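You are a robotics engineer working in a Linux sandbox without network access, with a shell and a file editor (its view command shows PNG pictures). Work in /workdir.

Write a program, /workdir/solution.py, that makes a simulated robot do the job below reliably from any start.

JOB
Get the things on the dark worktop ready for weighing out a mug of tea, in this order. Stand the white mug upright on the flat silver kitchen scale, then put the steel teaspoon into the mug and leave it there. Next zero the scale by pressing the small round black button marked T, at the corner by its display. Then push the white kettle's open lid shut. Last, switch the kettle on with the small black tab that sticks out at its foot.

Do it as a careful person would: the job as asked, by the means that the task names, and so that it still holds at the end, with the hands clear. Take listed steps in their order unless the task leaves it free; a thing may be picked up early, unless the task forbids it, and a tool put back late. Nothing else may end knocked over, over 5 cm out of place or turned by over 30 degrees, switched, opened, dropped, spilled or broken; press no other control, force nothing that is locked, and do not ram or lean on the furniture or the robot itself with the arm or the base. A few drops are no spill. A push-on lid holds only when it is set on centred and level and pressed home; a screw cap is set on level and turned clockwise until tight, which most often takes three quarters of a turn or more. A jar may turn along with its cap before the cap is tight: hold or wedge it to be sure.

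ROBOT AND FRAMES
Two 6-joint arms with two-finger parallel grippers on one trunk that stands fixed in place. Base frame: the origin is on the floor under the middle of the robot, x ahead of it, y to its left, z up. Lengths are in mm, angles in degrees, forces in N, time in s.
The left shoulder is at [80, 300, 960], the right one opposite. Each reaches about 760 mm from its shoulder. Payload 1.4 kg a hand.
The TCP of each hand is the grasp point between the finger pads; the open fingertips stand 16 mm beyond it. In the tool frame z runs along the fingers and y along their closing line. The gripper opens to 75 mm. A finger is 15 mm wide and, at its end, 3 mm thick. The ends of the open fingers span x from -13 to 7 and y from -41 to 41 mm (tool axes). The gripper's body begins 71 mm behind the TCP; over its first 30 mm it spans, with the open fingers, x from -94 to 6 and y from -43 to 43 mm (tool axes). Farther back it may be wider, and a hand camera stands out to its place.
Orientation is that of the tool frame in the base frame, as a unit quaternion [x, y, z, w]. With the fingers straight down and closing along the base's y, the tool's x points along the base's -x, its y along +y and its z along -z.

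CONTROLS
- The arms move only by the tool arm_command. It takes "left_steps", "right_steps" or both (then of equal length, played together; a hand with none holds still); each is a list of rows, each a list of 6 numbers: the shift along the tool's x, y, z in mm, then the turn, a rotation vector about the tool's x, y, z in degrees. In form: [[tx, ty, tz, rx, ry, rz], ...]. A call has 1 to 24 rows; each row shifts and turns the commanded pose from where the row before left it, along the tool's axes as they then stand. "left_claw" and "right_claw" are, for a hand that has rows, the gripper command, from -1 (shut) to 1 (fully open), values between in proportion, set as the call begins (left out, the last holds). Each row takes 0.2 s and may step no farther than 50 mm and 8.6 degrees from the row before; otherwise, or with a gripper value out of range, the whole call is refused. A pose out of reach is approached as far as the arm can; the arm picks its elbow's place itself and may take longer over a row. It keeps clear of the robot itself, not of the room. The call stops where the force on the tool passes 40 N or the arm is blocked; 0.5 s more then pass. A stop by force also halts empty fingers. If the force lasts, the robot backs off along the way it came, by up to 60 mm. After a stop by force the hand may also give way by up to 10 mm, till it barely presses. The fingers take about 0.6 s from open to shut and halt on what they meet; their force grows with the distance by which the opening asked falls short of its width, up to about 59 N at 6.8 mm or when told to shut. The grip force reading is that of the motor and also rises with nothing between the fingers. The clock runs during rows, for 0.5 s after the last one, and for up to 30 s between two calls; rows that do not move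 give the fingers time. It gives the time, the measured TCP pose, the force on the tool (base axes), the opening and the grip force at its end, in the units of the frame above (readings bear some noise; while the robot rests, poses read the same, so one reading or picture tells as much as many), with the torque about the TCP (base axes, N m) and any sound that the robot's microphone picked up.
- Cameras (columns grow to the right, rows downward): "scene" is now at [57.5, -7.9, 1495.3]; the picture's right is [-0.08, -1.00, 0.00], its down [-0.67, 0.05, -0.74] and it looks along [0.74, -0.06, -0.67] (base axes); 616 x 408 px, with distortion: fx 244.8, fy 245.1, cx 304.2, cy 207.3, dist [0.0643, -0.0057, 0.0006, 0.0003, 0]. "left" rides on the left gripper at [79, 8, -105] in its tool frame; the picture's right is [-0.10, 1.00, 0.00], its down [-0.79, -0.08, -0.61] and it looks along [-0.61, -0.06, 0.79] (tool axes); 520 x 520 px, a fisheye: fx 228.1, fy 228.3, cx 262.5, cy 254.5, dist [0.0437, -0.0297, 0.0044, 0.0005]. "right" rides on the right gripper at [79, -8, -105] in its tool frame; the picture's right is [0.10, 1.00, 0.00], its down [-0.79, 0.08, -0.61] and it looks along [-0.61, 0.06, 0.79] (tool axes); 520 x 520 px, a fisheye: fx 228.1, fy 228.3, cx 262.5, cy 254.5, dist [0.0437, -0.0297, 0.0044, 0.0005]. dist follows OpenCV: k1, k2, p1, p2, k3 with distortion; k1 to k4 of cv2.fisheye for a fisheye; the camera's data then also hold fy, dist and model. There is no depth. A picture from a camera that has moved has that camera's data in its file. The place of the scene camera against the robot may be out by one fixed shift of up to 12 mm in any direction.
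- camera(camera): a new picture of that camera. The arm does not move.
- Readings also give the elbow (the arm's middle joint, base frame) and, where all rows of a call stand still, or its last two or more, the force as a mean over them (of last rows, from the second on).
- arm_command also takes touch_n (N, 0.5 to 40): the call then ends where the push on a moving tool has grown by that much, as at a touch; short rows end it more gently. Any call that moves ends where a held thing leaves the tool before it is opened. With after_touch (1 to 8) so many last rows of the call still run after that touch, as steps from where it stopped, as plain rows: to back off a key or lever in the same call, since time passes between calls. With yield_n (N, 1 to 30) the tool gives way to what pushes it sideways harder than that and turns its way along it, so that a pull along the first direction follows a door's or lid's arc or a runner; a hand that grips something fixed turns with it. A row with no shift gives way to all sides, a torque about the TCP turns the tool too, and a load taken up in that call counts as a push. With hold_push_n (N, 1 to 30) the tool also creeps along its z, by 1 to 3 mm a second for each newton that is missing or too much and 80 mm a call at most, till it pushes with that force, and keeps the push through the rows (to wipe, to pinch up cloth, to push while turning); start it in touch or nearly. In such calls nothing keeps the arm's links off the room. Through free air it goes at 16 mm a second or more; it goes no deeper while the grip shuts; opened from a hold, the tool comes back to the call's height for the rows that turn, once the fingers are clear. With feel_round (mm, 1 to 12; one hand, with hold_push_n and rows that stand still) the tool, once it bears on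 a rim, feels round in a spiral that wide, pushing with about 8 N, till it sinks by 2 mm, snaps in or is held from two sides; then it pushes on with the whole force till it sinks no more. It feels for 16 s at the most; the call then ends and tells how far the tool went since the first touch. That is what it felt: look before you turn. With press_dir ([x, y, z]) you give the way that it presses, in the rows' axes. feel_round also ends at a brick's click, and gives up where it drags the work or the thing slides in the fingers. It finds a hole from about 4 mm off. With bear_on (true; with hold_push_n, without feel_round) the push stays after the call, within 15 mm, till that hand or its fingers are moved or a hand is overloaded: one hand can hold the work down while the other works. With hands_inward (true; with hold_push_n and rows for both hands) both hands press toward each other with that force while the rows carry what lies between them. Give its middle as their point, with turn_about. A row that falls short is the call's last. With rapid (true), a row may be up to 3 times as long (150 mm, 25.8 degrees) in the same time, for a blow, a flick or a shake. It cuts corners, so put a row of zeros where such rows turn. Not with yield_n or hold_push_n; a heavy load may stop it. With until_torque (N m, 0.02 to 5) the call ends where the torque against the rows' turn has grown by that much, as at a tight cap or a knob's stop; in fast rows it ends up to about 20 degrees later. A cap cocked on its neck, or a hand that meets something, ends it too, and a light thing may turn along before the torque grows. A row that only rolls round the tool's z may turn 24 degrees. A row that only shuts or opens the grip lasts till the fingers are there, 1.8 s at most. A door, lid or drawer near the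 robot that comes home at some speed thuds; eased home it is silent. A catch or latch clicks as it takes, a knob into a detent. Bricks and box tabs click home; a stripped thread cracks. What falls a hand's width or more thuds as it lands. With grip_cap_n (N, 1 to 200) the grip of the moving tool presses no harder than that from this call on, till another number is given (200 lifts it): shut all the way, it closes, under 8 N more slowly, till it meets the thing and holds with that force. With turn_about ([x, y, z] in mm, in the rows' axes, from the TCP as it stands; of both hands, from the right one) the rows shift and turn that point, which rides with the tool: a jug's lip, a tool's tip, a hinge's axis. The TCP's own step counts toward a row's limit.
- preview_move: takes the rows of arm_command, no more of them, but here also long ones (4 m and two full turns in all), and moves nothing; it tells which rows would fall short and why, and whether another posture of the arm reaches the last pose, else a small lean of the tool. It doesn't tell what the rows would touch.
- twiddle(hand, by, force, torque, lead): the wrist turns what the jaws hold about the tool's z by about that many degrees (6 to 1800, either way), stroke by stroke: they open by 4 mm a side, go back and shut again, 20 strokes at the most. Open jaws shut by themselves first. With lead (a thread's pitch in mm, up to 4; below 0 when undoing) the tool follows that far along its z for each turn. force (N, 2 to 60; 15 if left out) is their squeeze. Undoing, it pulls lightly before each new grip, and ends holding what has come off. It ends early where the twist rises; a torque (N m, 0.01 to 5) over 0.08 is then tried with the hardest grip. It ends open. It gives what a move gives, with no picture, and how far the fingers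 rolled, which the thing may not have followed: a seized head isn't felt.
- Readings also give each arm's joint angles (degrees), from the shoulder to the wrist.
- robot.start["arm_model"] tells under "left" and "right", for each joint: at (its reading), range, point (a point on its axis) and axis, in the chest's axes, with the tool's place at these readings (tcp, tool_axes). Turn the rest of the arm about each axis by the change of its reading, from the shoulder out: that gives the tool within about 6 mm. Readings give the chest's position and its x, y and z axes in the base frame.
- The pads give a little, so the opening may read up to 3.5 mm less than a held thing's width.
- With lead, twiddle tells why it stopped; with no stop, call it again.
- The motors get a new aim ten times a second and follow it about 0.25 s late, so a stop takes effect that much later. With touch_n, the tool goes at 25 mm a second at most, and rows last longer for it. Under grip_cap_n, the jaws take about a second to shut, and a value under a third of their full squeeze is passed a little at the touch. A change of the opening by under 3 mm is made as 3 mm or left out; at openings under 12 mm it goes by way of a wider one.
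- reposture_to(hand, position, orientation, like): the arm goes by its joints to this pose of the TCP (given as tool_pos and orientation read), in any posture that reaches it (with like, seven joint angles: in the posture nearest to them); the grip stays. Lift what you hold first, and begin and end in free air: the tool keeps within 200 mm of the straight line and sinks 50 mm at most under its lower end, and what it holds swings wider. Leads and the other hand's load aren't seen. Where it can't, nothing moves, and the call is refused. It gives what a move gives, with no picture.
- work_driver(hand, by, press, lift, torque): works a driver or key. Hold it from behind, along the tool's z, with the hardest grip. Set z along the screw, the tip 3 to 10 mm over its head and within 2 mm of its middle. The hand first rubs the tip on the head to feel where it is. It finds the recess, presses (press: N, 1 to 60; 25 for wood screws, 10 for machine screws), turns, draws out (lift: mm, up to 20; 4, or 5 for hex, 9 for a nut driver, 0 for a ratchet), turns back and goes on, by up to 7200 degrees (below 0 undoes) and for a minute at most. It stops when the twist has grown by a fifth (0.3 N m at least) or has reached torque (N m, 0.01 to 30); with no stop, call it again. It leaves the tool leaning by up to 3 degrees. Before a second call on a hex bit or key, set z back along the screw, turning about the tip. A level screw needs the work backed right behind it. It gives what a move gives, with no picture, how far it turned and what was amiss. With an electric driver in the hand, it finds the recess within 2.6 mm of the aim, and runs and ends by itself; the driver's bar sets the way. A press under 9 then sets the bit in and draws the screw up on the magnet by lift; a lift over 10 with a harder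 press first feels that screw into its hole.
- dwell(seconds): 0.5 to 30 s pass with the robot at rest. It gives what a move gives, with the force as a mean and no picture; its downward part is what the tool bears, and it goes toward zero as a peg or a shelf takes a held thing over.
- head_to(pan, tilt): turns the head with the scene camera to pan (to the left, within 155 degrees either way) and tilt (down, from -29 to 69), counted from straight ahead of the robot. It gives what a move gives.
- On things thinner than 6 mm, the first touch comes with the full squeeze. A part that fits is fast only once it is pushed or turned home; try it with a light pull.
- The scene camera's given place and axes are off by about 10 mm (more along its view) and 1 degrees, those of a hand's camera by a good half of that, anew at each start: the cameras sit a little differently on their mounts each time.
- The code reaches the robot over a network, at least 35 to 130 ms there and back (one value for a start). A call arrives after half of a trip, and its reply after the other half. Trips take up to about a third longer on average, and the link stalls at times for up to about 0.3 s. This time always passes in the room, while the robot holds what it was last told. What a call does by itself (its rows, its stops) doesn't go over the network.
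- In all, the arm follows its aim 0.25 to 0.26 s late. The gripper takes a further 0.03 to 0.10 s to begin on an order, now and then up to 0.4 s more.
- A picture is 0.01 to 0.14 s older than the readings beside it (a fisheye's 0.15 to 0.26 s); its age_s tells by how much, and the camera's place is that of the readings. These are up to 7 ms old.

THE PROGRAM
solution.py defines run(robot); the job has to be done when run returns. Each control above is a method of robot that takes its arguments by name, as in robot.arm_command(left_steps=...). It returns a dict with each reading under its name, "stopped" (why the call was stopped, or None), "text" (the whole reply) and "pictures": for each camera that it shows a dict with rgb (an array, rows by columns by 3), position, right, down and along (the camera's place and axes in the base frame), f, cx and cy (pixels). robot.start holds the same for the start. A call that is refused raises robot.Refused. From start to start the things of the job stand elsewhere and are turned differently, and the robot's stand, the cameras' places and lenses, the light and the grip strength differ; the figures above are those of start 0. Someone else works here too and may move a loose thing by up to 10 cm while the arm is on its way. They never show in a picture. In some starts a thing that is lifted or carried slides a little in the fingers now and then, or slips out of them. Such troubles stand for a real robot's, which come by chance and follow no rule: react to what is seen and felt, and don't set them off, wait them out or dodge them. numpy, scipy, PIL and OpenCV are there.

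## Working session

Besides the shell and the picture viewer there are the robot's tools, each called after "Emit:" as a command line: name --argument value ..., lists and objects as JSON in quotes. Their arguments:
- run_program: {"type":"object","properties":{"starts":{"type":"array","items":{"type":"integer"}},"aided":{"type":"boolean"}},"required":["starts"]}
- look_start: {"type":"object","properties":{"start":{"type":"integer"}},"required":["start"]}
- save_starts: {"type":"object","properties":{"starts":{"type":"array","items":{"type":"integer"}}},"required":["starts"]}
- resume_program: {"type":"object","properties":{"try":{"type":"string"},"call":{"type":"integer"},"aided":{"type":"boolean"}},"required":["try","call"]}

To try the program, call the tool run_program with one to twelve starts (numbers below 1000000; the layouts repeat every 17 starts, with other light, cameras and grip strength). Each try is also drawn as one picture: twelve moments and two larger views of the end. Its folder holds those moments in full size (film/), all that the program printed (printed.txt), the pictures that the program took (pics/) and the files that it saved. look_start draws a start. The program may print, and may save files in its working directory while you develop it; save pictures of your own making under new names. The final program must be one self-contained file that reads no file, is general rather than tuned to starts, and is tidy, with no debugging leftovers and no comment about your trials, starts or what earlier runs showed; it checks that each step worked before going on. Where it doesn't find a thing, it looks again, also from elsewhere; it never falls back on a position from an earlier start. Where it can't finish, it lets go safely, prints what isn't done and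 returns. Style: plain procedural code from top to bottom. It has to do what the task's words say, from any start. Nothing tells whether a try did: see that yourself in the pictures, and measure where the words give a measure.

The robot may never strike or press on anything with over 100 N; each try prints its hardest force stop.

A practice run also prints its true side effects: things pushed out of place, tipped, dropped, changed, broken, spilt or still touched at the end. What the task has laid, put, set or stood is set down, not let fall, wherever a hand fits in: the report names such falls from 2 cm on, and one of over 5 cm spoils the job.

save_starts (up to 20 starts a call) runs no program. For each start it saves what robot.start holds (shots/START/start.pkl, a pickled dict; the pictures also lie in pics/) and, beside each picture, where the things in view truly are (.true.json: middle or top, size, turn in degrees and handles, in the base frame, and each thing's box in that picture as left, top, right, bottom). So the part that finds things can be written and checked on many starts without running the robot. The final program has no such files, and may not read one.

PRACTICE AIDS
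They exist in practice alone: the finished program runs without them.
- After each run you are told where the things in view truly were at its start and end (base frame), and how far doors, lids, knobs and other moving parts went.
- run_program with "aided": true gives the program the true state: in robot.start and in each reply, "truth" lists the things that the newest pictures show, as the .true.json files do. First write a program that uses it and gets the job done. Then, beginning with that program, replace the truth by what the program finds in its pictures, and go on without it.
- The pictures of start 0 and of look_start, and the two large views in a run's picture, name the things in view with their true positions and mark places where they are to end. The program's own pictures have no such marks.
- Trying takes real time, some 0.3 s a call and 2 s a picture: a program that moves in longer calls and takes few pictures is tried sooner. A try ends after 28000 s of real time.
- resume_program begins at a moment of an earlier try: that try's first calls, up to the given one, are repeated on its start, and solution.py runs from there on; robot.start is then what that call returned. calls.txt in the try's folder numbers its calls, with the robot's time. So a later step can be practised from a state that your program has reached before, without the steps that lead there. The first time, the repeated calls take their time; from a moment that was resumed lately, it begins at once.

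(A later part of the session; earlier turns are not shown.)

```bash
cd /workdir && ls dev && wc -l dev/p*.py && cat dev/build.sh && cat dev/p1.py dev/p2.py
```

```text
brief.py
build.sh
debug.py
drop.py
e6.py
exp1.py
exp2.py
load.py
mc.py
mont.py
old
p1.py
p2.py
p3.py
p4.py
p5.py
p6.py
t.py
t2.py
t3.py
t4.py
t5.py
  179 dev/p1.py
  219 dev/p2.py
  299 dev/p3.py
  224 dev/p4.py
  147 dev/p5.py
  306 dev/p6.py
 1374 total
cd /workdir; if [ "$1" = final ]; then cat dev/p[1-9].py > solution.py; else cat dev/p[1-9].py dev/debug.py > solution.py; fi; python3 -m py_compile solution.py && wc -l solution.py
"""Gets a mug, a teaspoon, a kitchen scale and a kettle ready for weighing out tea.

The hand cameras survey the worktop, whose speckle ties all pictures into one map and shows
where each hand truly is. Every step looks again from close by, acts, and checks its result.
Poses are 4x4 matrices in the base frame; lengths are in mm and angles in degrees.
"""

from types import SimpleNamespace

import cv2
import numpy as np
from scipy.optimize import least_squares
from scipy.spatial import ConvexHull
from scipy.spatial.distance import cdist
from scipy.spatial.transform import Rotation

X, Y, UP = np.eye(3)
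SIDE = {"left": 1, "right": -1}
WORKTOP = np.array([[350.0, -640.0], [880.0, 420.0]])
FULL_OPENING = 75.0
FINGERTIP = np.array([7.0, 0.0, 16.0])
JOINT_LOW = np.array([-100, -80, 39.5, -85, -82, -114])
JOINT_HIGH = np.array([100, 110, 160, 85, 82, 114])
WRIST_STOPS = np.array([86.5, 86.5, 116.5])
JOINT_STIFFNESS = np.array([80.0, 80, 80, 10, 10, 10])  # N m a radian

MUG_RADIUS, MUG_HEIGHT, MUG_FLOOR, MUG_WALL = 39.0, 95.0, 7.0, 4.0
SCALE_HALF, SCALE_HEIGHT = np.array([85.0, 110.0]), 18.0
PAN, BUTTON, DISPLAY = np.array([[0.0, 18, 0], [55, -86, 3], [-2, -86, 0]])
HINGE, TAB_YAW, GAUGE_YAW = np.array([62.0, 0, 215]), -60.0, -102.5
SPOON_TIP = np.array([70.0, 0.0, 7.0])


class Stuck(Exception):
    """A step cannot be finished."""


# ---------------------------------------------------------------- geometry

def unit(v):
    return v / np.linalg.norm(v, axis=-1, keepdims=True)


def heading(degrees):
    a = np.radians(degrees)
    return np.stack([np.cos(a), np.sin(a), 0 * a], -1)


def bearing(v):
    return np.degrees(np.arctan2(v[..., 1], v[..., 0]))


def wrap(degrees):
    return (degrees + 180) % 360 - 180


def shift(offset):
    offset = np.asarray(offset, float)
    pose = np.zeros(offset.shape[:-1] + (4, 4)) + np.eye(4)
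    pose[..., :3, 3] = offset
    return pose


def turn(axis, degrees):
    """Turn about one of the axes X, Y and UP."""
    a, k = np.radians(degrees), axis.argmax()
    i, j = (k + 1) % 3, (k + 2) % 3
    pose = np.zeros(np.shape(a) + (4, 4)) + np.eye(4)
    pose[..., i, i] = pose[..., j, j] = np.cos(a)
    pose[..., j, i], pose[..., i, j] = np.sin(a), -np.sin(a)
    return pose


def frame(position, axes):
    pose = shift(position)
    pose[..., :3, :3] = axes
    return pose


def origin(pose):
    return pose[..., :3, 3]


def invert(pose):
    return np.linalg.inv(pose)


def apply(pose, points):
    moved = np.atleast_2d(points) @ pose[..., :3, :3].swapaxes(-1, -2) + pose[..., None, :3, 3]
    return moved[..., 0, :] if np.ndim(points) == 1 else moved


def nudge(pose, change):
    """Shift a pose by change[:3] and turn it about its own origin by change[3:], both in base axes."""
    axes = Rotation.from_rotvec(change[..., 3:], degrees=True).as_matrix() @ pose[..., :3, :3]
    return frame(origin(pose) + change[..., :3], axes)


def gap(a, b):
    """The nudge that takes pose a to pose b."""
    twist = Rotation.from_matrix(b[..., :3, :3] @ a[..., :3, :3].swapaxes(-1, -2))
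    return np.concatenate([origin(b) - origin(a), twist.as_rotvec(degrees=True)], -1)


def combinations(*choices):
    return [column.ravel().astype(float) for column in np.meshgrid(*choices, indexing="ij")]


def grid(low, high, step, z):
    x, y = np.meshgrid(np.arange(low[0], high[0], step), np.arange(low[1], high[1], step), indexing="ij")
    return np.dstack([x, y, np.full(x.shape, float(z))])


def around(point, radius, step):
    """Points on a level square about a point, as a list."""
    return point + grid([-radius] * 2, [radius + step / 2] * 2, step, 0).reshape(-1, 3)


def pointing(yaw, tilt):
    """Fingers leaning from straight down by tilt toward yaw, and closing on a level line."""
    return turn(UP, yaw) @ turn(Y, 180 - np.asarray(tilt))


# ---------------------------------------------------------------- the arms

def shoulder(hand):
    return np.array([60.0, 300.0 * SIDE[hand], 960.0])


def pose_of(hand, joints):
    j = np.moveaxis(joints, -1, 0)
    return (shift(shoulder(hand)) @ turn(UP, j[0]) @ shift(20 * X) @ turn(Y, j[1]) @ shift(264 * UP)
            @ turn(Y, j[2] - 13.76) @ shift(252.2 * UP) @ turn(Y, j[3] + 13.76) @ shift(74 * UP)
            @ turn(X, -j[4]) @ turn(UP, j[5]) @ shift([44.1, 0, 166.3]))


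def joints_of(hand, pose):
    x, z = pose[..., :3, 0], pose[..., :3, 2]
    wrist = origin(pose) - 166.3 * z - 44.1 * x - shoulder(hand)
    azimuth = bearing(wrist)
    out, across = heading(azimuth), heading(azimuth + 90)
    pitch = np.arctan2((z * out).sum(-1), z[..., 2]) % (2 * np.pi)
    swing_axis = out * np.cos(pitch)[..., None] - UP * np.sin(pitch)[..., None]
    swing = np.arcsin(np.clip((z * across).sum(-1), -1, 1))
    roll = np.arctan2((np.cross(swing_axis, x) * z).sum(-1), (swing_axis * x).sum(-1))
    far, high = (wrist * out).sum(-1) - 74 * np.sin(pitch) - 20, wrist[..., 2] - 74 * np.cos(pitch)
    bend = np.arccos(np.clip((far ** 2 + high ** 2 - 264 ** 2 - 252.2 ** 2) / (2 * 264 * 252.2), -1, 1))
    lift = np.arctan2(far, high) - np.arctan2(252.2 * np.sin(bend), 264 + 252.2 * np.cos(bend))
    elbow = bend + np.radians(13.76)
    return np.degrees(np.stack([np.radians(azimuth), lift, elbow, pitch - lift - elbow, swing, roll], -1))


def read_pose(job, hand):
    return frame(job.reply[hand + "_tool_pos"], Rotation.from_quat(job.reply[hand + "_orientation"]).as_matrix())


def true_pose(job, hand):
    """The readings, corrected by the joints' offsets and by what the last picture showed."""
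    return nudge(pose_of(hand, joints_of(hand, read_pose(job, hand)) + job.bias[hand]), job.drift[hand])


def as_read(job, hand, pose):
    return pose_of(hand, joints_of(hand, nudge(pose, -job.drift[hand])) - job.bias[hand])


def braced(hand, poses, point, force):
    """The aims at which the soft joints keep these poses while a point of the tool exerts a force."""
    joints = joints_of(hand, poses)
    levers = apply(pose_of(hand, joints[..., None, :] + np.eye(6)), point) - apply(poses, point)[..., None, :]
    torques = levers @ force / np.radians(1000)
    return pose_of(hand, joints + np.degrees(torques / JOINT_STIFFNESS))


def opening(job, hand):
    return job.reply[hand + "_width"]


def holding(job, hand):
    return 0.5 < opening(job, hand) < 18


# ---------------------------------------------------------------- pictures and the map

def blur(image, sigma):
    return cv2.GaussianBlur(image, (0, 0), sigma)


def project(view, points, place=None):
    place = view["place"] if place is None else place
    c = (points - origin(place)) @ place[:3, :3]
    r, k = np.hypot(c[..., 0], c[..., 1]) + 1e-9, view["dist"]
    if view["model"] == "fisheye":
        a = np.arctan2(r, c[..., 2])
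        q = np.minimum(a, 1.3) ** 2
        a = a * (1 + q * (k[0] + q * (k[1] + q * (k[2] + q * k[3]))))
        x, y = c[..., 0] * a / r, c[..., 1] * a / r
    else:
        z = np.maximum(c[..., 2], r / 2)
        x, y = c[..., 0] / z, c[..., 1] / z
        q = x * x + y * y
        g = 1 + q * (k[0] + q * (k[1] + q * k[4]))
        x, y = (x * g + 2 * k[2] * x * y + k[3] * (q + 2 * x * x), y * g + 2 * k[3] * x * y + k[2] * (q + 2 * y * y))
    return np.stack([view["f"] * x + view["cx"], view["fy"] * y + view["cy"]], -1)


def pixels(image, at, outside=0.0):
    flat = np.float32(at).reshape(-1, at.shape[-2], 2)
    parts = [cv2.remap(image, flat[i:i + 30000], None, cv2.INTER_LINEAR, borderValue=(outside,) * 4)
             for i in range(0, len(flat), 30000)]
    return np.concatenate(parts).reshape(at.shape[:-1] + image.shape[2:])


def shade(view, points, layer="log"):
    """Log brightness (or another layer) at points in space; NaN where the picture doesn't show them."""
    return pixels(view[layer], project(view, points), np.nan)


def sharpness(view, points):
    """The weight of a view for spots on the worktop, which falls as its pixels there grow coarse."""
    to = points - origin(view["place"])
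    far = np.linalg.norm(to, axis=-1)
    return np.minimum(1.5 * view["f"] / far * np.sqrt(np.abs(to[..., 2]) / far), 1.3) ** 4


def grain(image):
    """The direction of the edge at each pixel, as a doubled angle, less that of its neighbourhood."""
    g = np.nan_to_num(cv2.Sobel(image, cv2.CV_32F, 1, 0) + 1j * cv2.Sobel(image, cv2.CV_32F, 0, 1))
    g = g * g / (np.abs(g) ** 2 + 0.3)
    g = np.float32(np.dstack([g.real, g.imag]))
    return blur(g, 0.5) - blur(g, 9)


def new_view(picture, hand, tool, width):
    """A picture with its camera's place, and with the hand's own parts blanked out."""
    axes = np.column_stack([picture["right"], picture["down"], picture["along"]])
    place = frame(picture["position"], Rotation.from_matrix(axes).as_matrix())
    view = dict(picture, hand=hand, place=place, given=place)
    rgb = np.float32(picture["rgb"])
    blank = np.zeros(rgb.shape[:2], np.float32)
    if hand:
        view["joints"], view["mount"] = joints_of(hand, tool), invert(tool) @ place
        rows, columns = np.indices(blank.shape)
        blank[np.hypot(columns - blank.shape[1] / 2, rows - blank.shape[0] / 2) > 0.485 * len(blank)] = 1
        w = width / 2
        part = np.array([[12, w - 7, 24], [12, w + 10, 22], [12, w + 39, -62], [12, 76, -62], [12, 76, -90],
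                         [12, 55, -140], [12, 0, -140], [12, 0, -50], [-40, max(w - 12, 0), -50]])
        for sign in (1, -1):
            cv2.fillPoly(blank, [np.int32(project(view, part * [1, sign, 1], view["mount"]))], 1)
    blank[blank > 0] = np.nan
    view["grey"] = rgb.mean(2)
    view["log"] = blur(np.log(view["grey"] + 4), 0.6) + blank
    view["blue"] = blur(np.log((rgb[..., 2] + 6) / (rgb[..., 0] + 6)), 1.0) + blank
    view["grain"] = grain(view["log"]) + blank[..., None]
    return view


def camera_mount(views):
    """Where the camera truly sits on the hand, from the outline of the open fingers."""
    brightest = blur(np.log(np.max([view["grey"] for view in views], 0) + 4), 0.6)
    z, end = np.linspace(14, -24, 16), np.linspace(37.5, 39.5, 6)
    outer = np.column_stack([0 * z + 7, np.interp(z, [-48, -11, 16], [60, 44.5, 40]), z])
    inner = np.column_stack([np.interp(z, [-35, 0, 16], [-38.5, -16, -4]), 0 * z + 37.5, z])
    points = np.vstack([outer, inner, np.column_stack([0 * end + 7, end, 0 * end + 15.7])])
    outward = np.repeat([Y, -Y, 1.5 * UP], [16, 16, 6], 0)
    points, outward = (np.vstack([part, part * [1, -1, 1]]) for part in (points, outward))
    view, offset = views[0], np.zeros(3)
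    for count, step, reach in ((12, 2.0, 2.0), (5, 0.8, 1.2), (5, 0.25, 1.0)):
        offsets = offset + step * np.column_stack(combinations(*[np.arange(-count, count + 1)] * 3))
        outside, inside = (pixels(brightest, project(view, points + side * outward - offsets[:, None], view["mount"]))
                           for side in (reach, -reach))
        offset = offsets[np.minimum(outside - inside, 1).mean(1).argmax()]
    return shift(offset) @ view["mount"]


def find_features(view, top):
    """Speckles of the worktop, found in the picture as it would look from straight above."""
    eye = origin(view["place"])
    step, half = (1.5, 450) if view["hand"] else (2.0, 600)
    points = grid((330, eye[1] - half), (880, eye[1] + half), step, top)
    image = shade(view, points)
    valid = np.isfinite(image) & (np.linalg.norm(points - eye, axis=2) < max(3.3 * (eye[2] - top), 300))
    image = np.nan_to_num(image, nan=np.nanmedian(view["log"]))
    image = np.uint8(np.clip(128 + 130 * (image - blur(image, 25 / step)), 0, 255))
    sift = cv2.SIFT_create(2500, contrastThreshold=0.02)
    spots = {k.pt: k for k in sift.detect(image, cv2.erode(np.uint8(valid), np.ones((9, 9))))}
    spots = [cv2.KeyPoint(*k.pt, k.size, 0, k.response, k.octave) for k in spots.values() if 3 < k.size * step < 25]
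    spots, view["looks"] = sift.compute(image, spots)
    cells = np.array([(k.pt[1] - 0.25, k.pt[0] - 0.25, 0) for k in spots]).reshape(-1, 3)
    view["rays"] = unit(points[0, 0] + step * cells - eye) @ view["place"][:3, :3]


def on_plane(place, rays, z):
    along = rays @ place[:3, :3].T
    return origin(place) + along * (z - place[2, 3]) / np.minimum(along[:, 2:], -0.02)


def shared_rays(a, b, top):
    """The rays along which two views see the same speckles, or None."""
    if min(len(a["rays"]), len(b["rays"])) < 20:
        return None
    pa, pb = (on_plane(view["place"], view["rays"], top)[:, :2] for view in (a, b))
    pairs = cv2.BFMatcher().knnMatch(a["looks"], b["looks"], 2, mask=np.uint8(cdist(pa, pb) < 150), compactResult=True)
    pairs = np.array([(m[0].queryIdx, m[0].trainIdx) for m in pairs if len(m) == 2 and m[0].distance < 0.8 * m[1].distance])
    if len(pairs) < 20:
        return None
    homography, good = cv2.findHomography(pa[pairs[:, 0]], pb[pairs[:, 1]], cv2.RANSAC, 2.5)
    if homography is None or good.sum() < 16:
        return None
    pairs = pairs[good.ravel() > 0][::1 + good.sum() // 200]
    return a["rays"][pairs[:, 0]], b["rays"][pairs[:, 1]]


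def mismatch(place_a, place_b, rays_a, rays_b, top):
    """By how many pixels, roughly, each pair of rays fails to meet on the worktop."""
    a, b = on_plane(place_a, rays_a, top), on_plane(place_b, rays_b, top)
    to_a, to_b = a - origin(place_a), b - origin(place_b)
    far_a, far_b = (np.linalg.norm(to, axis=1, keepdims=True) for to in (to_a, to_b))
    sight = np.where(far_a > far_b, to_a / far_a, to_b / far_b)
    return (a - b - sight * ((a - b) * sight).sum(1, keepdims=True)) * 400 / np.hypot(far_a, far_b)


def build_map(job, views):
    """Fits the views' places, the worktop's height and the joints' offsets; outlines the worktop."""
    links = []
    for i, view in enumerate(views):
        find_features(view, job.top)
        links += [(i, j, rays) for j in range(i) if (rays := shared_rays(view, views[j], job.top))]
    if len(links) < len(views):
        return False
    places = np.array([view["place"] for view in views])
    members = {hand: [i for i, view in enumerate(views) if view["hand"] == hand] for hand in (*SIDE, None)}

    def unpack(x):
        return job.top + x[0], dict(zip(SIDE, x[1:13].reshape(2, 6))), nudge(places, x[13:].reshape(-1, 6))

    def errors(x):
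        top, bias, fitted = unpack(x)
        out = [mismatch(fitted[i], fitted[j], *rays, top) for i, j, rays in links]
        out = [e / (1 + e * e) ** 0.25 for e in out]
        out += [gap(views[i]["given"], fitted[i]) / [10, 10, 10, 1, 1, 1] for i in members[None]]
        for hand in SIDE:
            tools = pose_of(hand, np.array([views[i]["joints"] for i in members[hand]]) + bias[hand])
            out.append(gap(tools, fitted[members[hand]] @ invert(job.mount[hand])) / [2, 2, 2, 0.5, 0.5, 0.5])
            out.append(bias[hand] / [1, 1.5, 1.5, 4, 3, 3])
        return np.concatenate([e.ravel() for e in out])

    job.top, job.bias, fitted = unpack(least_squares(errors, np.zeros(13 + 6 * len(views)), max_nfev=30, ftol=1e-6).x)
    for view, place in zip(views, fitted):
        view["place"] = place
    bare = [on_plane(fitted[i], rays[0], job.top)[np.abs(mismatch(fitted[i], fitted[j], *rays, job.top)).max(1) < 1.5]
            for i, j, rays in links]
    job.keys, job.edges = views, ConvexHull(np.vstack(bare)[:, :2]).equations
    return True


def inland(job, points):
    """How far points lie inside the worktop's outline."""
    return -(points[..., :2] @ job.edges[:, :2].T + job.edges[:, 2]).max(-1)


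def resting(job, points):
    """Points brought to the height of what lies under them: the scale or the worktop."""
    on_scale = (np.abs(apply(invert(job.scale), points))[..., :2] < SCALE_HALF).all(-1)
    return points * [1, 1, 0] + UP * (job.top + SCALE_HEIGHT * on_scale)[..., None]


def locate(job, view):
    """Corrects a view's place by the speckles it shares with the map."""
    find_features(view, job.top)
    keys = sorted(job.keys, key=lambda key: np.linalg.norm(origin(key["place"]) - origin(view["place"])))[:4]
    links = [(key["place"], rays) for key in keys if (rays := shared_rays(view, key, job.top))]
    if sum(len(rays[0]) for _, rays in links) < 40:
        return False

    def errors(change):
        place = nudge(view["place"], change)
        return np.concatenate([mismatch(place, other, *rays, job.top).ravel() for other, rays in links]
                              + [change / [5, 5, 5, 1.5, 1.5, 1.5]])

    view["place"] = nudge(view["place"], least_squares(errors, np.zeros(6), loss="soft_l1").x)
    return True


def look(job, hand):
    """A picture from a hand (or, with None, the head) at rest, placed in the map if there is one."""
    job.reply = job.robot.dwell(seconds=0.6)
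    picture = job.robot.camera(camera=hand or "scene")["pictures"][hand or "scene"]
    if not hand:
        view = new_view(picture, None, None, 0)
        if job.keys:
            view["place"] = job.keys[0]["place"]
        return view
    view = new_view(picture, hand, read_pose(job, hand), opening(job, hand))
    if job.keys:
        view["place"] = true_pose(job, hand) @ job.mount[hand]
        if locate(job, view):
            job.drift[hand] = gap(pose_of(hand, view["joints"] + job.bias[hand]), view["place"] @ invert(job.mount[hand]))
    return view
```

```bash
cd /workdir && cat dev/p3.py
```

```text
# ---------------------------------------------------------------- finding the things

MUG_SHAPE = ((37.0, 5.0), (39.5, 95.5))
KETTLE_SHAPE = ((78.5, 32.0), (70.0, 125.0))


def nearness(view, points):
    return np.minimum(1, 300 / np.linalg.norm(points - origin(view["place"]), axis=-1)) ** 2


def contrast(view, points, outward):
    """How much brighter it is inside an outline than outside, from -1 to 1; NaN where unseen."""
    return np.tanh((shade(view, points - outward) - shade(view, points + outward)) / 0.5)


def along_edge(view, points, ahead):
    """How well the picture's edges at points run toward the points ahead."""
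    at = project(view, points)
    way = (project(view, ahead) - at) @ [1, 1j]
    way = -way * way / (np.abs(way) ** 2 + 1e-9)
    g = pixels(view["grain"], at, np.nan)
    return g[..., 0] * way.real + g[..., 1] * way.imag


def round_score(views, feet, shape, reach, rim):
    """How well a white, round body with these (radius, height) ends, and maybe a rim, fits at each of the feet."""
    (r0, z0), (r1, z1) = shape
    side, arc = np.linspace(0.05, 0.95, 8), np.linspace(-0.85, 0.85, 10)
    level = np.r_[side, side, 0 * arc, [1] * 20 * rim][:, None]
    rise = np.r_[0 * side, 0 * side, -np.cos(arc * 1.5), np.tile(np.cos(arc * 1.5), 2 * rim)][:, None]
    total, weight = 0, 0
    for view in views:
        to = origin(view["place"]) - feet
        far = np.hypot(to[:, :1], to[:, 1:2])
        edge = np.degrees(np.arccos(r0 / np.maximum(far, r0)))
        angles = bearing(to)[:, None] + np.hstack([edge + 0 * side, -edge + 0 * side, edge * arc] + [180 + edge * arc, edge * arc] * rim)
        radial = heading(angles)
        points = feet[:, None] + radial * (r0 + (r1 - r0) * level) + UP * (z0 + (z1 - z0) * level)
        fit = along_edge(view, points, points + np.where(rise == 0, UP, heading(angles + 90)))
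        outward = unit(radial + UP * rise) * np.maximum(reach, far / 230)[..., None]
        fit[:, :36] += contrast(view, points[:, :36], outward[:, :36])
        total, weight = total + nearness(view, feet) * np.nan_to_num(fit).mean(1), weight + nearness(view, feet)
    return total / weight


def find_round(views, feet, shape, rim):
    found = []
    score = round_score(views, feet, shape, 5.0, rim)
    for _ in range(3):
        foot = feet[score.argmax()]
        score[np.linalg.norm(feet - foot, axis=1) < 30] = -1
        for step, reach in ((2.0, 3.0), (0.5, 1.5)):
            near = around(foot, 4 * step, step)
            foot = near[round_score(views, near, shape, reach, rim).argmax()]
        found.append((round_score(views, foot[None], shape, 3.0, rim)[0], foot))
    return max(found, key=lambda entry: entry[0])


def swung(view, foot, yaws, profile):
    """A bar with a (radius, height) profile, at each yaw about a foot: its points, its way, and the way across it."""
    points = foot + heading(yaws)[:, None] * profile[:, :1] + UP * profile[:, 1:]
    way = unit(np.gradient(points, axis=1))
    return points, way, unit(np.cross(way, points - origin(view["place"])))


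def mug_handle(views, foot):
    """The handle's yaw; where no view shows it, one at which the mug would hide it."""
    yaws, arc = np.arange(0, 360, 3.0), np.radians(np.linspace(-80, 80, 16))
    profile, total = np.column_stack([42 + 30 * np.cos(arc), 54 + 29 * np.sin(arc)]), 0 * yaws
    for view in views:
        points, way, across = swung(view, foot, yaws, profile)
        body = shade(view, foot + 25 * heading(yaws) + 40 * UP)
        if np.isfinite(body).any():
            edges = [along_edge(view, points + side * across, points + side * across + way) for side in (5, -5)]
            dark = np.clip((np.nanmedian(body) - shade(view, points) - 0.25) / 0.4, 0, 1)
            sight = points - foot + np.arange(10, 130, 12)[:, None, None, None] * unit(origin(view["place"]) - points)
            hidden = ((np.hypot(sight[..., 0], sight[..., 1]) < MUG_RADIUS) & (sight[..., 2] < MUG_HEIGHT)).any(0)
            score = np.nan_to_num(np.minimum(*edges) + np.mean(edges, 0) - 0.05 - 0.5 * dark)
            total = total + nearness(view, foot) * np.where(hidden, 0, score).mean(1)
    return yaws[np.argmax(total)]


def find_mug(job, views, low, high):
    feet = resting(job, grid(low, high, 6.0, 0).reshape(-1, 3))
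    feet = feet[(inland(job, feet) > -40) & (np.linalg.norm((feet - origin(job.kettle))[:, :2], axis=1) > 115)]
    score, foot = find_round(views, feet, MUG_SHAPE, 1)
    return shift(foot) @ turn(UP, mug_handle(views, foot)) if score > 0.26 else None


def find_kettle(job, views, low, high):
    """The kettle's pose, with its x toward the handle, which shows roughly, and the water gauge finely, how it is turned."""
    score, foot = find_round(views, grid(low, high, 7.0, job.top).reshape(-1, 3), KETTLE_SHAPE, 0)
    yaws, total = np.arange(0, 360, 0.5), 0
    handle = np.array([[85, 196], [100, 196], [115, 190]] + [[127, z] for z in range(175, 80, -15)] + [[115, 62], [100, 58]])
    gauge = np.linspace([76, 60], [68, 150], 8)
    for view in views:
        points, _, across = swung(view, foot, yaws, handle)
        darker = (shade(view, points + 18 * across) + shade(view, points - 18 * across)) / 2 - shade(view, points)
        total = total + nearness(view, foot) * np.nan_to_num(np.tanh(darker / 0.7)).mean(1)
        facing = heading(yaws + GAUGE_YAW) @ unit(origin(view["place"]) - foot) > 0.4
        for side in (1, -1):
            points = swung(view, foot, yaws + GAUGE_YAW + 9.5 * side, gauge)[0]
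            inward = -2.5 * side * heading(yaws + GAUGE_YAW + 90)[:, None]
            total = total + nearness(view, foot) * facing * np.nan_to_num(contrast(view, points, inward)).mean(1)
    return shift(foot) @ turn(UP, yaws[np.argmax(total)]) if score > 0.45 else None


def find_button(views, guess, within):
    ring, spots = heading(np.arange(0, 360, 15.0)), around(guess, within, 0.7)
    score = -np.mean([np.nan_to_num(contrast(view, spots[:, None] + 10 * ring - UP, 2 * ring)).mean(1) for view in views], 0)
    return score.max(), spots[score >= score.max() - 0.02].mean(0)


def find_scale(job, views, low, high):
    """The pose of the scale's top: a plain bright oblong with a black button at one corner."""
    z, low, high = job.top + SCALE_HEIGHT, np.maximum(low - 130, WORKTOP[0]), np.minimum(high + 130, WORKTOP[1])
    points = grid(low, high, 4.0, z)
    layers = np.array([np.where(sharpness(view, points) > 0.002, shade(view, points), np.nan) for view in views])
    layers -= np.array([np.nanmedian(view["log"]) for view in views])[:, None, None]
    mean = np.float32(np.nansum(layers, 0) / np.maximum(np.isfinite(layers).sum(0), 1))
    plain = np.clip(mean / 0.4, -1, 1) - 2 * np.clip(np.sqrt(blur((mean - blur(mean, 1.5)) ** 2, 1)) / 0.08, 0, 1)
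    cells, rough = grid((-168, -168), (169, 169), 4.0, 0), []
    for yaw in range(0, 180, 5):
        out = (np.abs(apply(turn(UP, -yaw), cells))[..., :2] - SCALE_HALF).max(2)
        inside, ring = (out < -5) & (out > -40), (out > 5) & (out < 25)
        score = cv2.filter2D(plain, -1, np.float32(inside / inside.sum() - ring / ring.sum()))
        rough.append((score.max(), *points.reshape(-1, 3)[score.argmax(), :2], yaw))
    _, x, y, yaw = max(rough)
    return fit_scale(sorted(views, key=lambda view: -sharpness(view, np.array([x, y, z])))[:3], shift([x, y, z]) @ turn(UP, yaw))


def scale_score(views, poses, reach):
    """How well the scale's bright outline fits at each pose."""
    s = np.linspace(-0.8, 0.8, 16)
    edge = np.vstack([np.column_stack(side) for e in (-1, 1) for side in ((s, 0 * s + e, 0 * s), (0 * s + e, s, 0 * s))])
    points, outward = apply(poses, edge * [*SCALE_HALF, 0]), reach * np.trunc(edge) @ poses[..., :3, :3].swapaxes(-1, -2)
    return np.mean([np.nan_to_num(contrast(view, points, outward)).mean(-1) for view in views], 0)


def fit_scale(views, pose):
    for step in (4.0, 1.5, 0.5):
        x, y, yaw = combinations(*[np.arange(-3, 4) * step] * 3)
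        poses = pose @ shift(np.column_stack([x, y, 0 * x])) @ turn(UP, yaw / 2)
        pose = poses[scale_score(views, poses, 1 + step).argmax()]
    ends = [(*find_button(views, apply(end, BUTTON), 12), end) for end in pose @ turn(UP, np.array([0, 180]))]
    score, button, pose = max(ends, key=lambda end: end[0])
    return shift(button - apply(pose, BUTTON)) @ pose if min(score, scale_score(views, pose, 3.0)) > 0.25 else None


def spoon_shape(overturned=False):
    """The spoon as it lies, bowl toward +x: points on its middle line, and its half width at each."""
    along = [-68, -55, -40, -20, 0, 15, 24, 30, 38, 47, 58, 66]
    s = np.r_[np.linspace(-67, 21, 24), np.linspace(27, 66, 12)]
    height = np.interp(s, along, [2, 1.5, 3, 7.5, 11.5, 13.5, 12.5, 11, 9, 9.5, 10, 11])
    half = np.interp(s, along, [4, 4, 4, 3, 2.5, 2.5, 3.5, 10.5, 14, 14.5, 12, 6.5])
    return np.column_stack([s, 0 * s, 15.5 - 0.06 * s - height if overturned else height]), Y * half[:, None]


def spoon_score(views, poses, overturned):
    """The spoon shows by its outline, a handle brighter than the worktop, and a grey, glinting bowl."""
    middle, half = spoon_shape(overturned)
    total, weight = 0, 0.05
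    for view in views:
        edges = [along_edge(view, apply(poses, edge), apply(poses, edge + 0.3 * np.gradient(edge, axis=0)))
                 for edge in (middle + half, middle - half)]
        at = project(view, apply(poses, np.vstack([middle, middle + half + 5 * Y, middle - half - 5 * Y])))
        on, one, other = np.split(pixels(view["log"], at, np.nan), 3, 1)
        blue, blue_one, blue_other = np.split(pixels(view["blue"], at, np.nan), 3, 1)
        cues = np.array([*edges, np.tanh((on - np.maximum(one, other)) / 0.5), np.tanh(np.abs(np.gradient(on, axis=1)) / 0.15),
                         np.tanh((2 * blue - blue_one - blue_other) / 0.4)])
        w = sharpness(view, origin(poses))[:, None] * np.isfinite(cues)
        total, weight = total + w * np.nan_to_num(cues), weight + w
    one, other, ridge, glint, grey = (total / weight).reshape(5, len(poses), 3, 12).mean(3)
    edges = (one + other) / 2
    weakest = np.sort(np.hstack([one, other]), 1)[:, :2].mean(1)
    return (edges[:, :2].mean(1) + edges[:, 2] + 0.55 * weakest
            + 0.3 * ridge[:, :2].mean(1) + 0.4 * glint[:, 2] + 0.25 * grey[:, 2])


def spoon_candidates(views, low, high, z, overturned):
    """Rough poses, best first, at which something like the spoon lies on a level at height z."""
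    step, margin = 2.0, 36
    middle, half = spoon_shape(overturned)
    layers = []
    for height in (2.5, 7.0, 11.5, 16.0):
        points = grid(low - margin * step, high + margin * step, step, z + height)
        total, weight = 0, 0.05
        for view in views:
            image = shade(view, points) + shade(view, points, "blue")
            w = np.float32(sharpness(view, points) * np.isfinite(image))[..., None]
            plain = np.nan_to_num(image, nan=np.nanmedian(view["log"]))
            total, weight = total + w * np.dstack([blur(grain(image), 0.7), np.tanh(2 * (blur(plain, 0.7) - blur(plain, 4)))]), weight + w
        layers.append(total / weight)
    points = points[margin:-margin, margin:-margin] * [1, 1, 0] + z * UP
    spots = np.vstack([middle[:24], middle[24:] + 0.6 * half[24:], middle[24:] - 0.6 * half[24:]])
    best, best_yaw = np.full(points.shape[:2], -1.0), np.zeros(points.shape[:2])
    for yaw in np.arange(0, 360, 4.0):
        cues = [layer @ np.float32([np.cos(np.radians(2 * yaw)), -np.sin(np.radians(2 * yaw)), 1]) for layer in layers]
        sums = np.zeros((4,) + best.shape, np.float32)
        for n, (x, y, height) in enumerate(apply(turn(UP, yaw), spots)):
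            i, j, k = round(x / step) + margin, round(y / step) + margin, min(int(height / 4.6), 3)
            sums[n // 12] += (cues[k] if n < 24 else layers[k][..., 2])[i:i + best.shape[0], j:j + best.shape[1]]
        score = (sums[:2].min(0) + sums[:2].mean(0) + sums[2:].mean(0)) / 36
        best_yaw[score > best] = yaw
        best = np.maximum(best, score)
    peaks = best == cv2.dilate(best, np.ones((5, 5)))
    return (shift(points) @ turn(UP, best_yaw))[peaks][np.argsort(-best[peaks])]


def fit_spoon(views, pose, overturned, tipped=False):
    """The score and pose of the best fit near a pose; a spoon that may be tipped is also raised, rolled and pitched."""
    views = sorted(views, key=lambda view: -sharpness(view, origin(pose)))[:3]
    if tipped:
        changes, sizes = np.column_stack(combinations(*[(-1, 0, 1)] * 6)) * [2, 1.2, 1.5, 10, 1.5, 1], (1, 1, 1, 0.5)
    else:
        changes, sizes = np.column_stack(combinations(*[range(-2, 3)] * 2, 0, 0, 0, range(-2, 3))) * [3, 1.5, 0, 0, 0, 1.5], (1, 0.4)
    for size in sizes:
        poses = pose @ shift(7 * UP) @ nudge(np.eye(4), size * changes) @ shift(-7 * UP)
        score = spoon_score(views, poses, overturned)
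        pose = poses[score.argmax()]
    return score.max(), pose


def spoon_matches(job, views, low, high):
    """Scores and level poses, best first, of the fits of the spoon: either way up, on the worktop or the scale."""
    middle, found = spoon_shape()[0][::5], []
    for overturned, rise in zip(*combinations((False, True), (0, 0.5, 1))):
        poses = spoon_candidates(views, low, high, job.top + rise * SCALE_HEIGHT, overturned)
        points = apply(poses, middle)
        raised = (resting(job, points)[..., 2] > job.top).mean(1)
        free = clearance(job, points, ("spoon", "top", "scale"))
        poses = poses[(inland(job, points).min(1) > -30) & (free > -3) & (np.abs(raised - rise) < (0.45 if rise else 0.1))]
        fits = [fit_spoon(views, pose, overturned) for pose in poses[:15 if rise else 40]]
        found += [fit_spoon(views, pose, overturned, True) for _, pose in sorted(fits, key=lambda fit: -fit[0])[:3]]
    found.sort(key=lambda fit: -fit[0])
    return [(score, shift(resting(job, apply(pose, [-25, 0, 7]))) @ turn(UP, bearing(pose[:3, 0])) @ shift(25 * X))
            for score, pose in found]


def find_spoon(job, views, low, high):
    score, pose = spoon_matches(job, views, low, high)[0]
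    return pose if score > 1.05 else None


# ---------------------------------------------------------------- checking the results

def scale_has_moved(job, views):
    offsets = around(0 * UP, 110, 5.0)
    score = scale_score(views, shift(offsets) @ job.scale, 5.0)
    return score.max() > 1.5 * score[np.linalg.norm(offsets, axis=1) < 12].max() + 0.05


def mug_is_on_pan(job):
    return job.mug is not None and np.linalg.norm(origin(job.mug) - apply(job.scale, PAN)) < 30


def spoon_is_in_mug(job, views):
    """Whether one thin rod, leaning on the rim, shows in the views both against the mug's inside and above it."""
    yaw, reach, lean, askew = combinations(np.arange(0, 360, 3), (26, 29, 32, 35), (0.15, 0.3, 0.45, 0.6), np.linspace(-0.3, 0.3, 5))
    way = (UP + lean[:, None] * heading(yaw) + askew[:, None] * heading(yaw + 90))[:, None]
    rod = reach[:, None, None] * heading(yaw)[:, None] + way * np.linspace(-36, 36, 25)[:, None]
    points = origin(job.mug) + MUG_HEIGHT * UP + rod
    total, count = 0, 6
    for view in views:
        sight = origin(view["place"]) - points
        across = unit(np.cross(way, sight))
        inside = np.linalg.norm(rod - sight * rod[..., 2:] / sight[..., 2:], axis=-1) < MUG_RADIUS - MUG_WALL - 2
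        on, beside = (np.array([shade(view, points + side * across) for side in sides]) for sides in ((-1.5, 0, 1.5), (-6, 6)))
        ridge = np.tanh(np.maximum(beside.min(0) - on.min(0), on.max(0) - beside.max(0)) / 0.2)
        edges = [along_edge(view, points + side * across, points + side * across + way) for side in (2.5, -2.5)]
        parts = np.array([inside, ~inside & (rod[..., 2] > 0)])
        total = total + (parts * np.nan_to_num([ridge, np.minimum(*edges) + np.mean(edges, 0)])).sum(-1)
        count = count + parts.sum(-1)
    return (total / count).sum(0).max() > 0.48


def display_reads_zero(job, view):
    """Matches the display against a drawn '0 g'."""
    ring, share = heading(np.arange(0, 360, 15.0)), np.linspace(0, 1, 8)[:, None]
    strokes = np.vstack([[-9.4, 2.4, 0] + ring * [4.3, 6.8, 0], [9.4, 1, 0] + ring * [4.3, 4.8, 0],
                         [13.6, 6, 0] - share * [0, 12, 0], [5, -8.5, 0] + share * [7, 0, 0]])
    cells = grid((-27, -10), (27.5, 10.5), 1.0, 0)
    ink = np.exp(-cdist(cells.reshape(-1, 3), strokes).min(1) ** 2 / 5).reshape(cells.shape[:2])
    seen = shade(view, apply(job.scale @ shift(DISPLAY), grid((-33, -15), (33.5, 15.5), 1.0, 0)))
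    return cv2.matchTemplate(-np.nan_to_num(seen), np.float32(ink), cv2.TM_CCOEFF_NORMED).max() > 0.6


def lid_stands_open(job, view):
    """Whether the black lid shows anywhere over the kettle, darker by far than its body."""
    spots = np.array([[-r, y, 5] for r in (45, 60, 75, 90) for y in (-20, 0, 20)])
    points = apply(job.kettle @ shift(HINGE) @ turn(Y, np.arange(36, 97, 6.0)), spots)
    return (shade(view, points) < np.nanmedian(view["log"]) - 0.7).mean(1).max() > 0.6


def lamp_is_lit(job, view):
    blue = shade(view, apply(job.kettle, around(112 * heading(TAB_YAW) + 36 * UP, 22, 1.5)), "blue")
    return (blue > np.nanmedian(view["blue"]) + 0.5).mean() > 0.03
```

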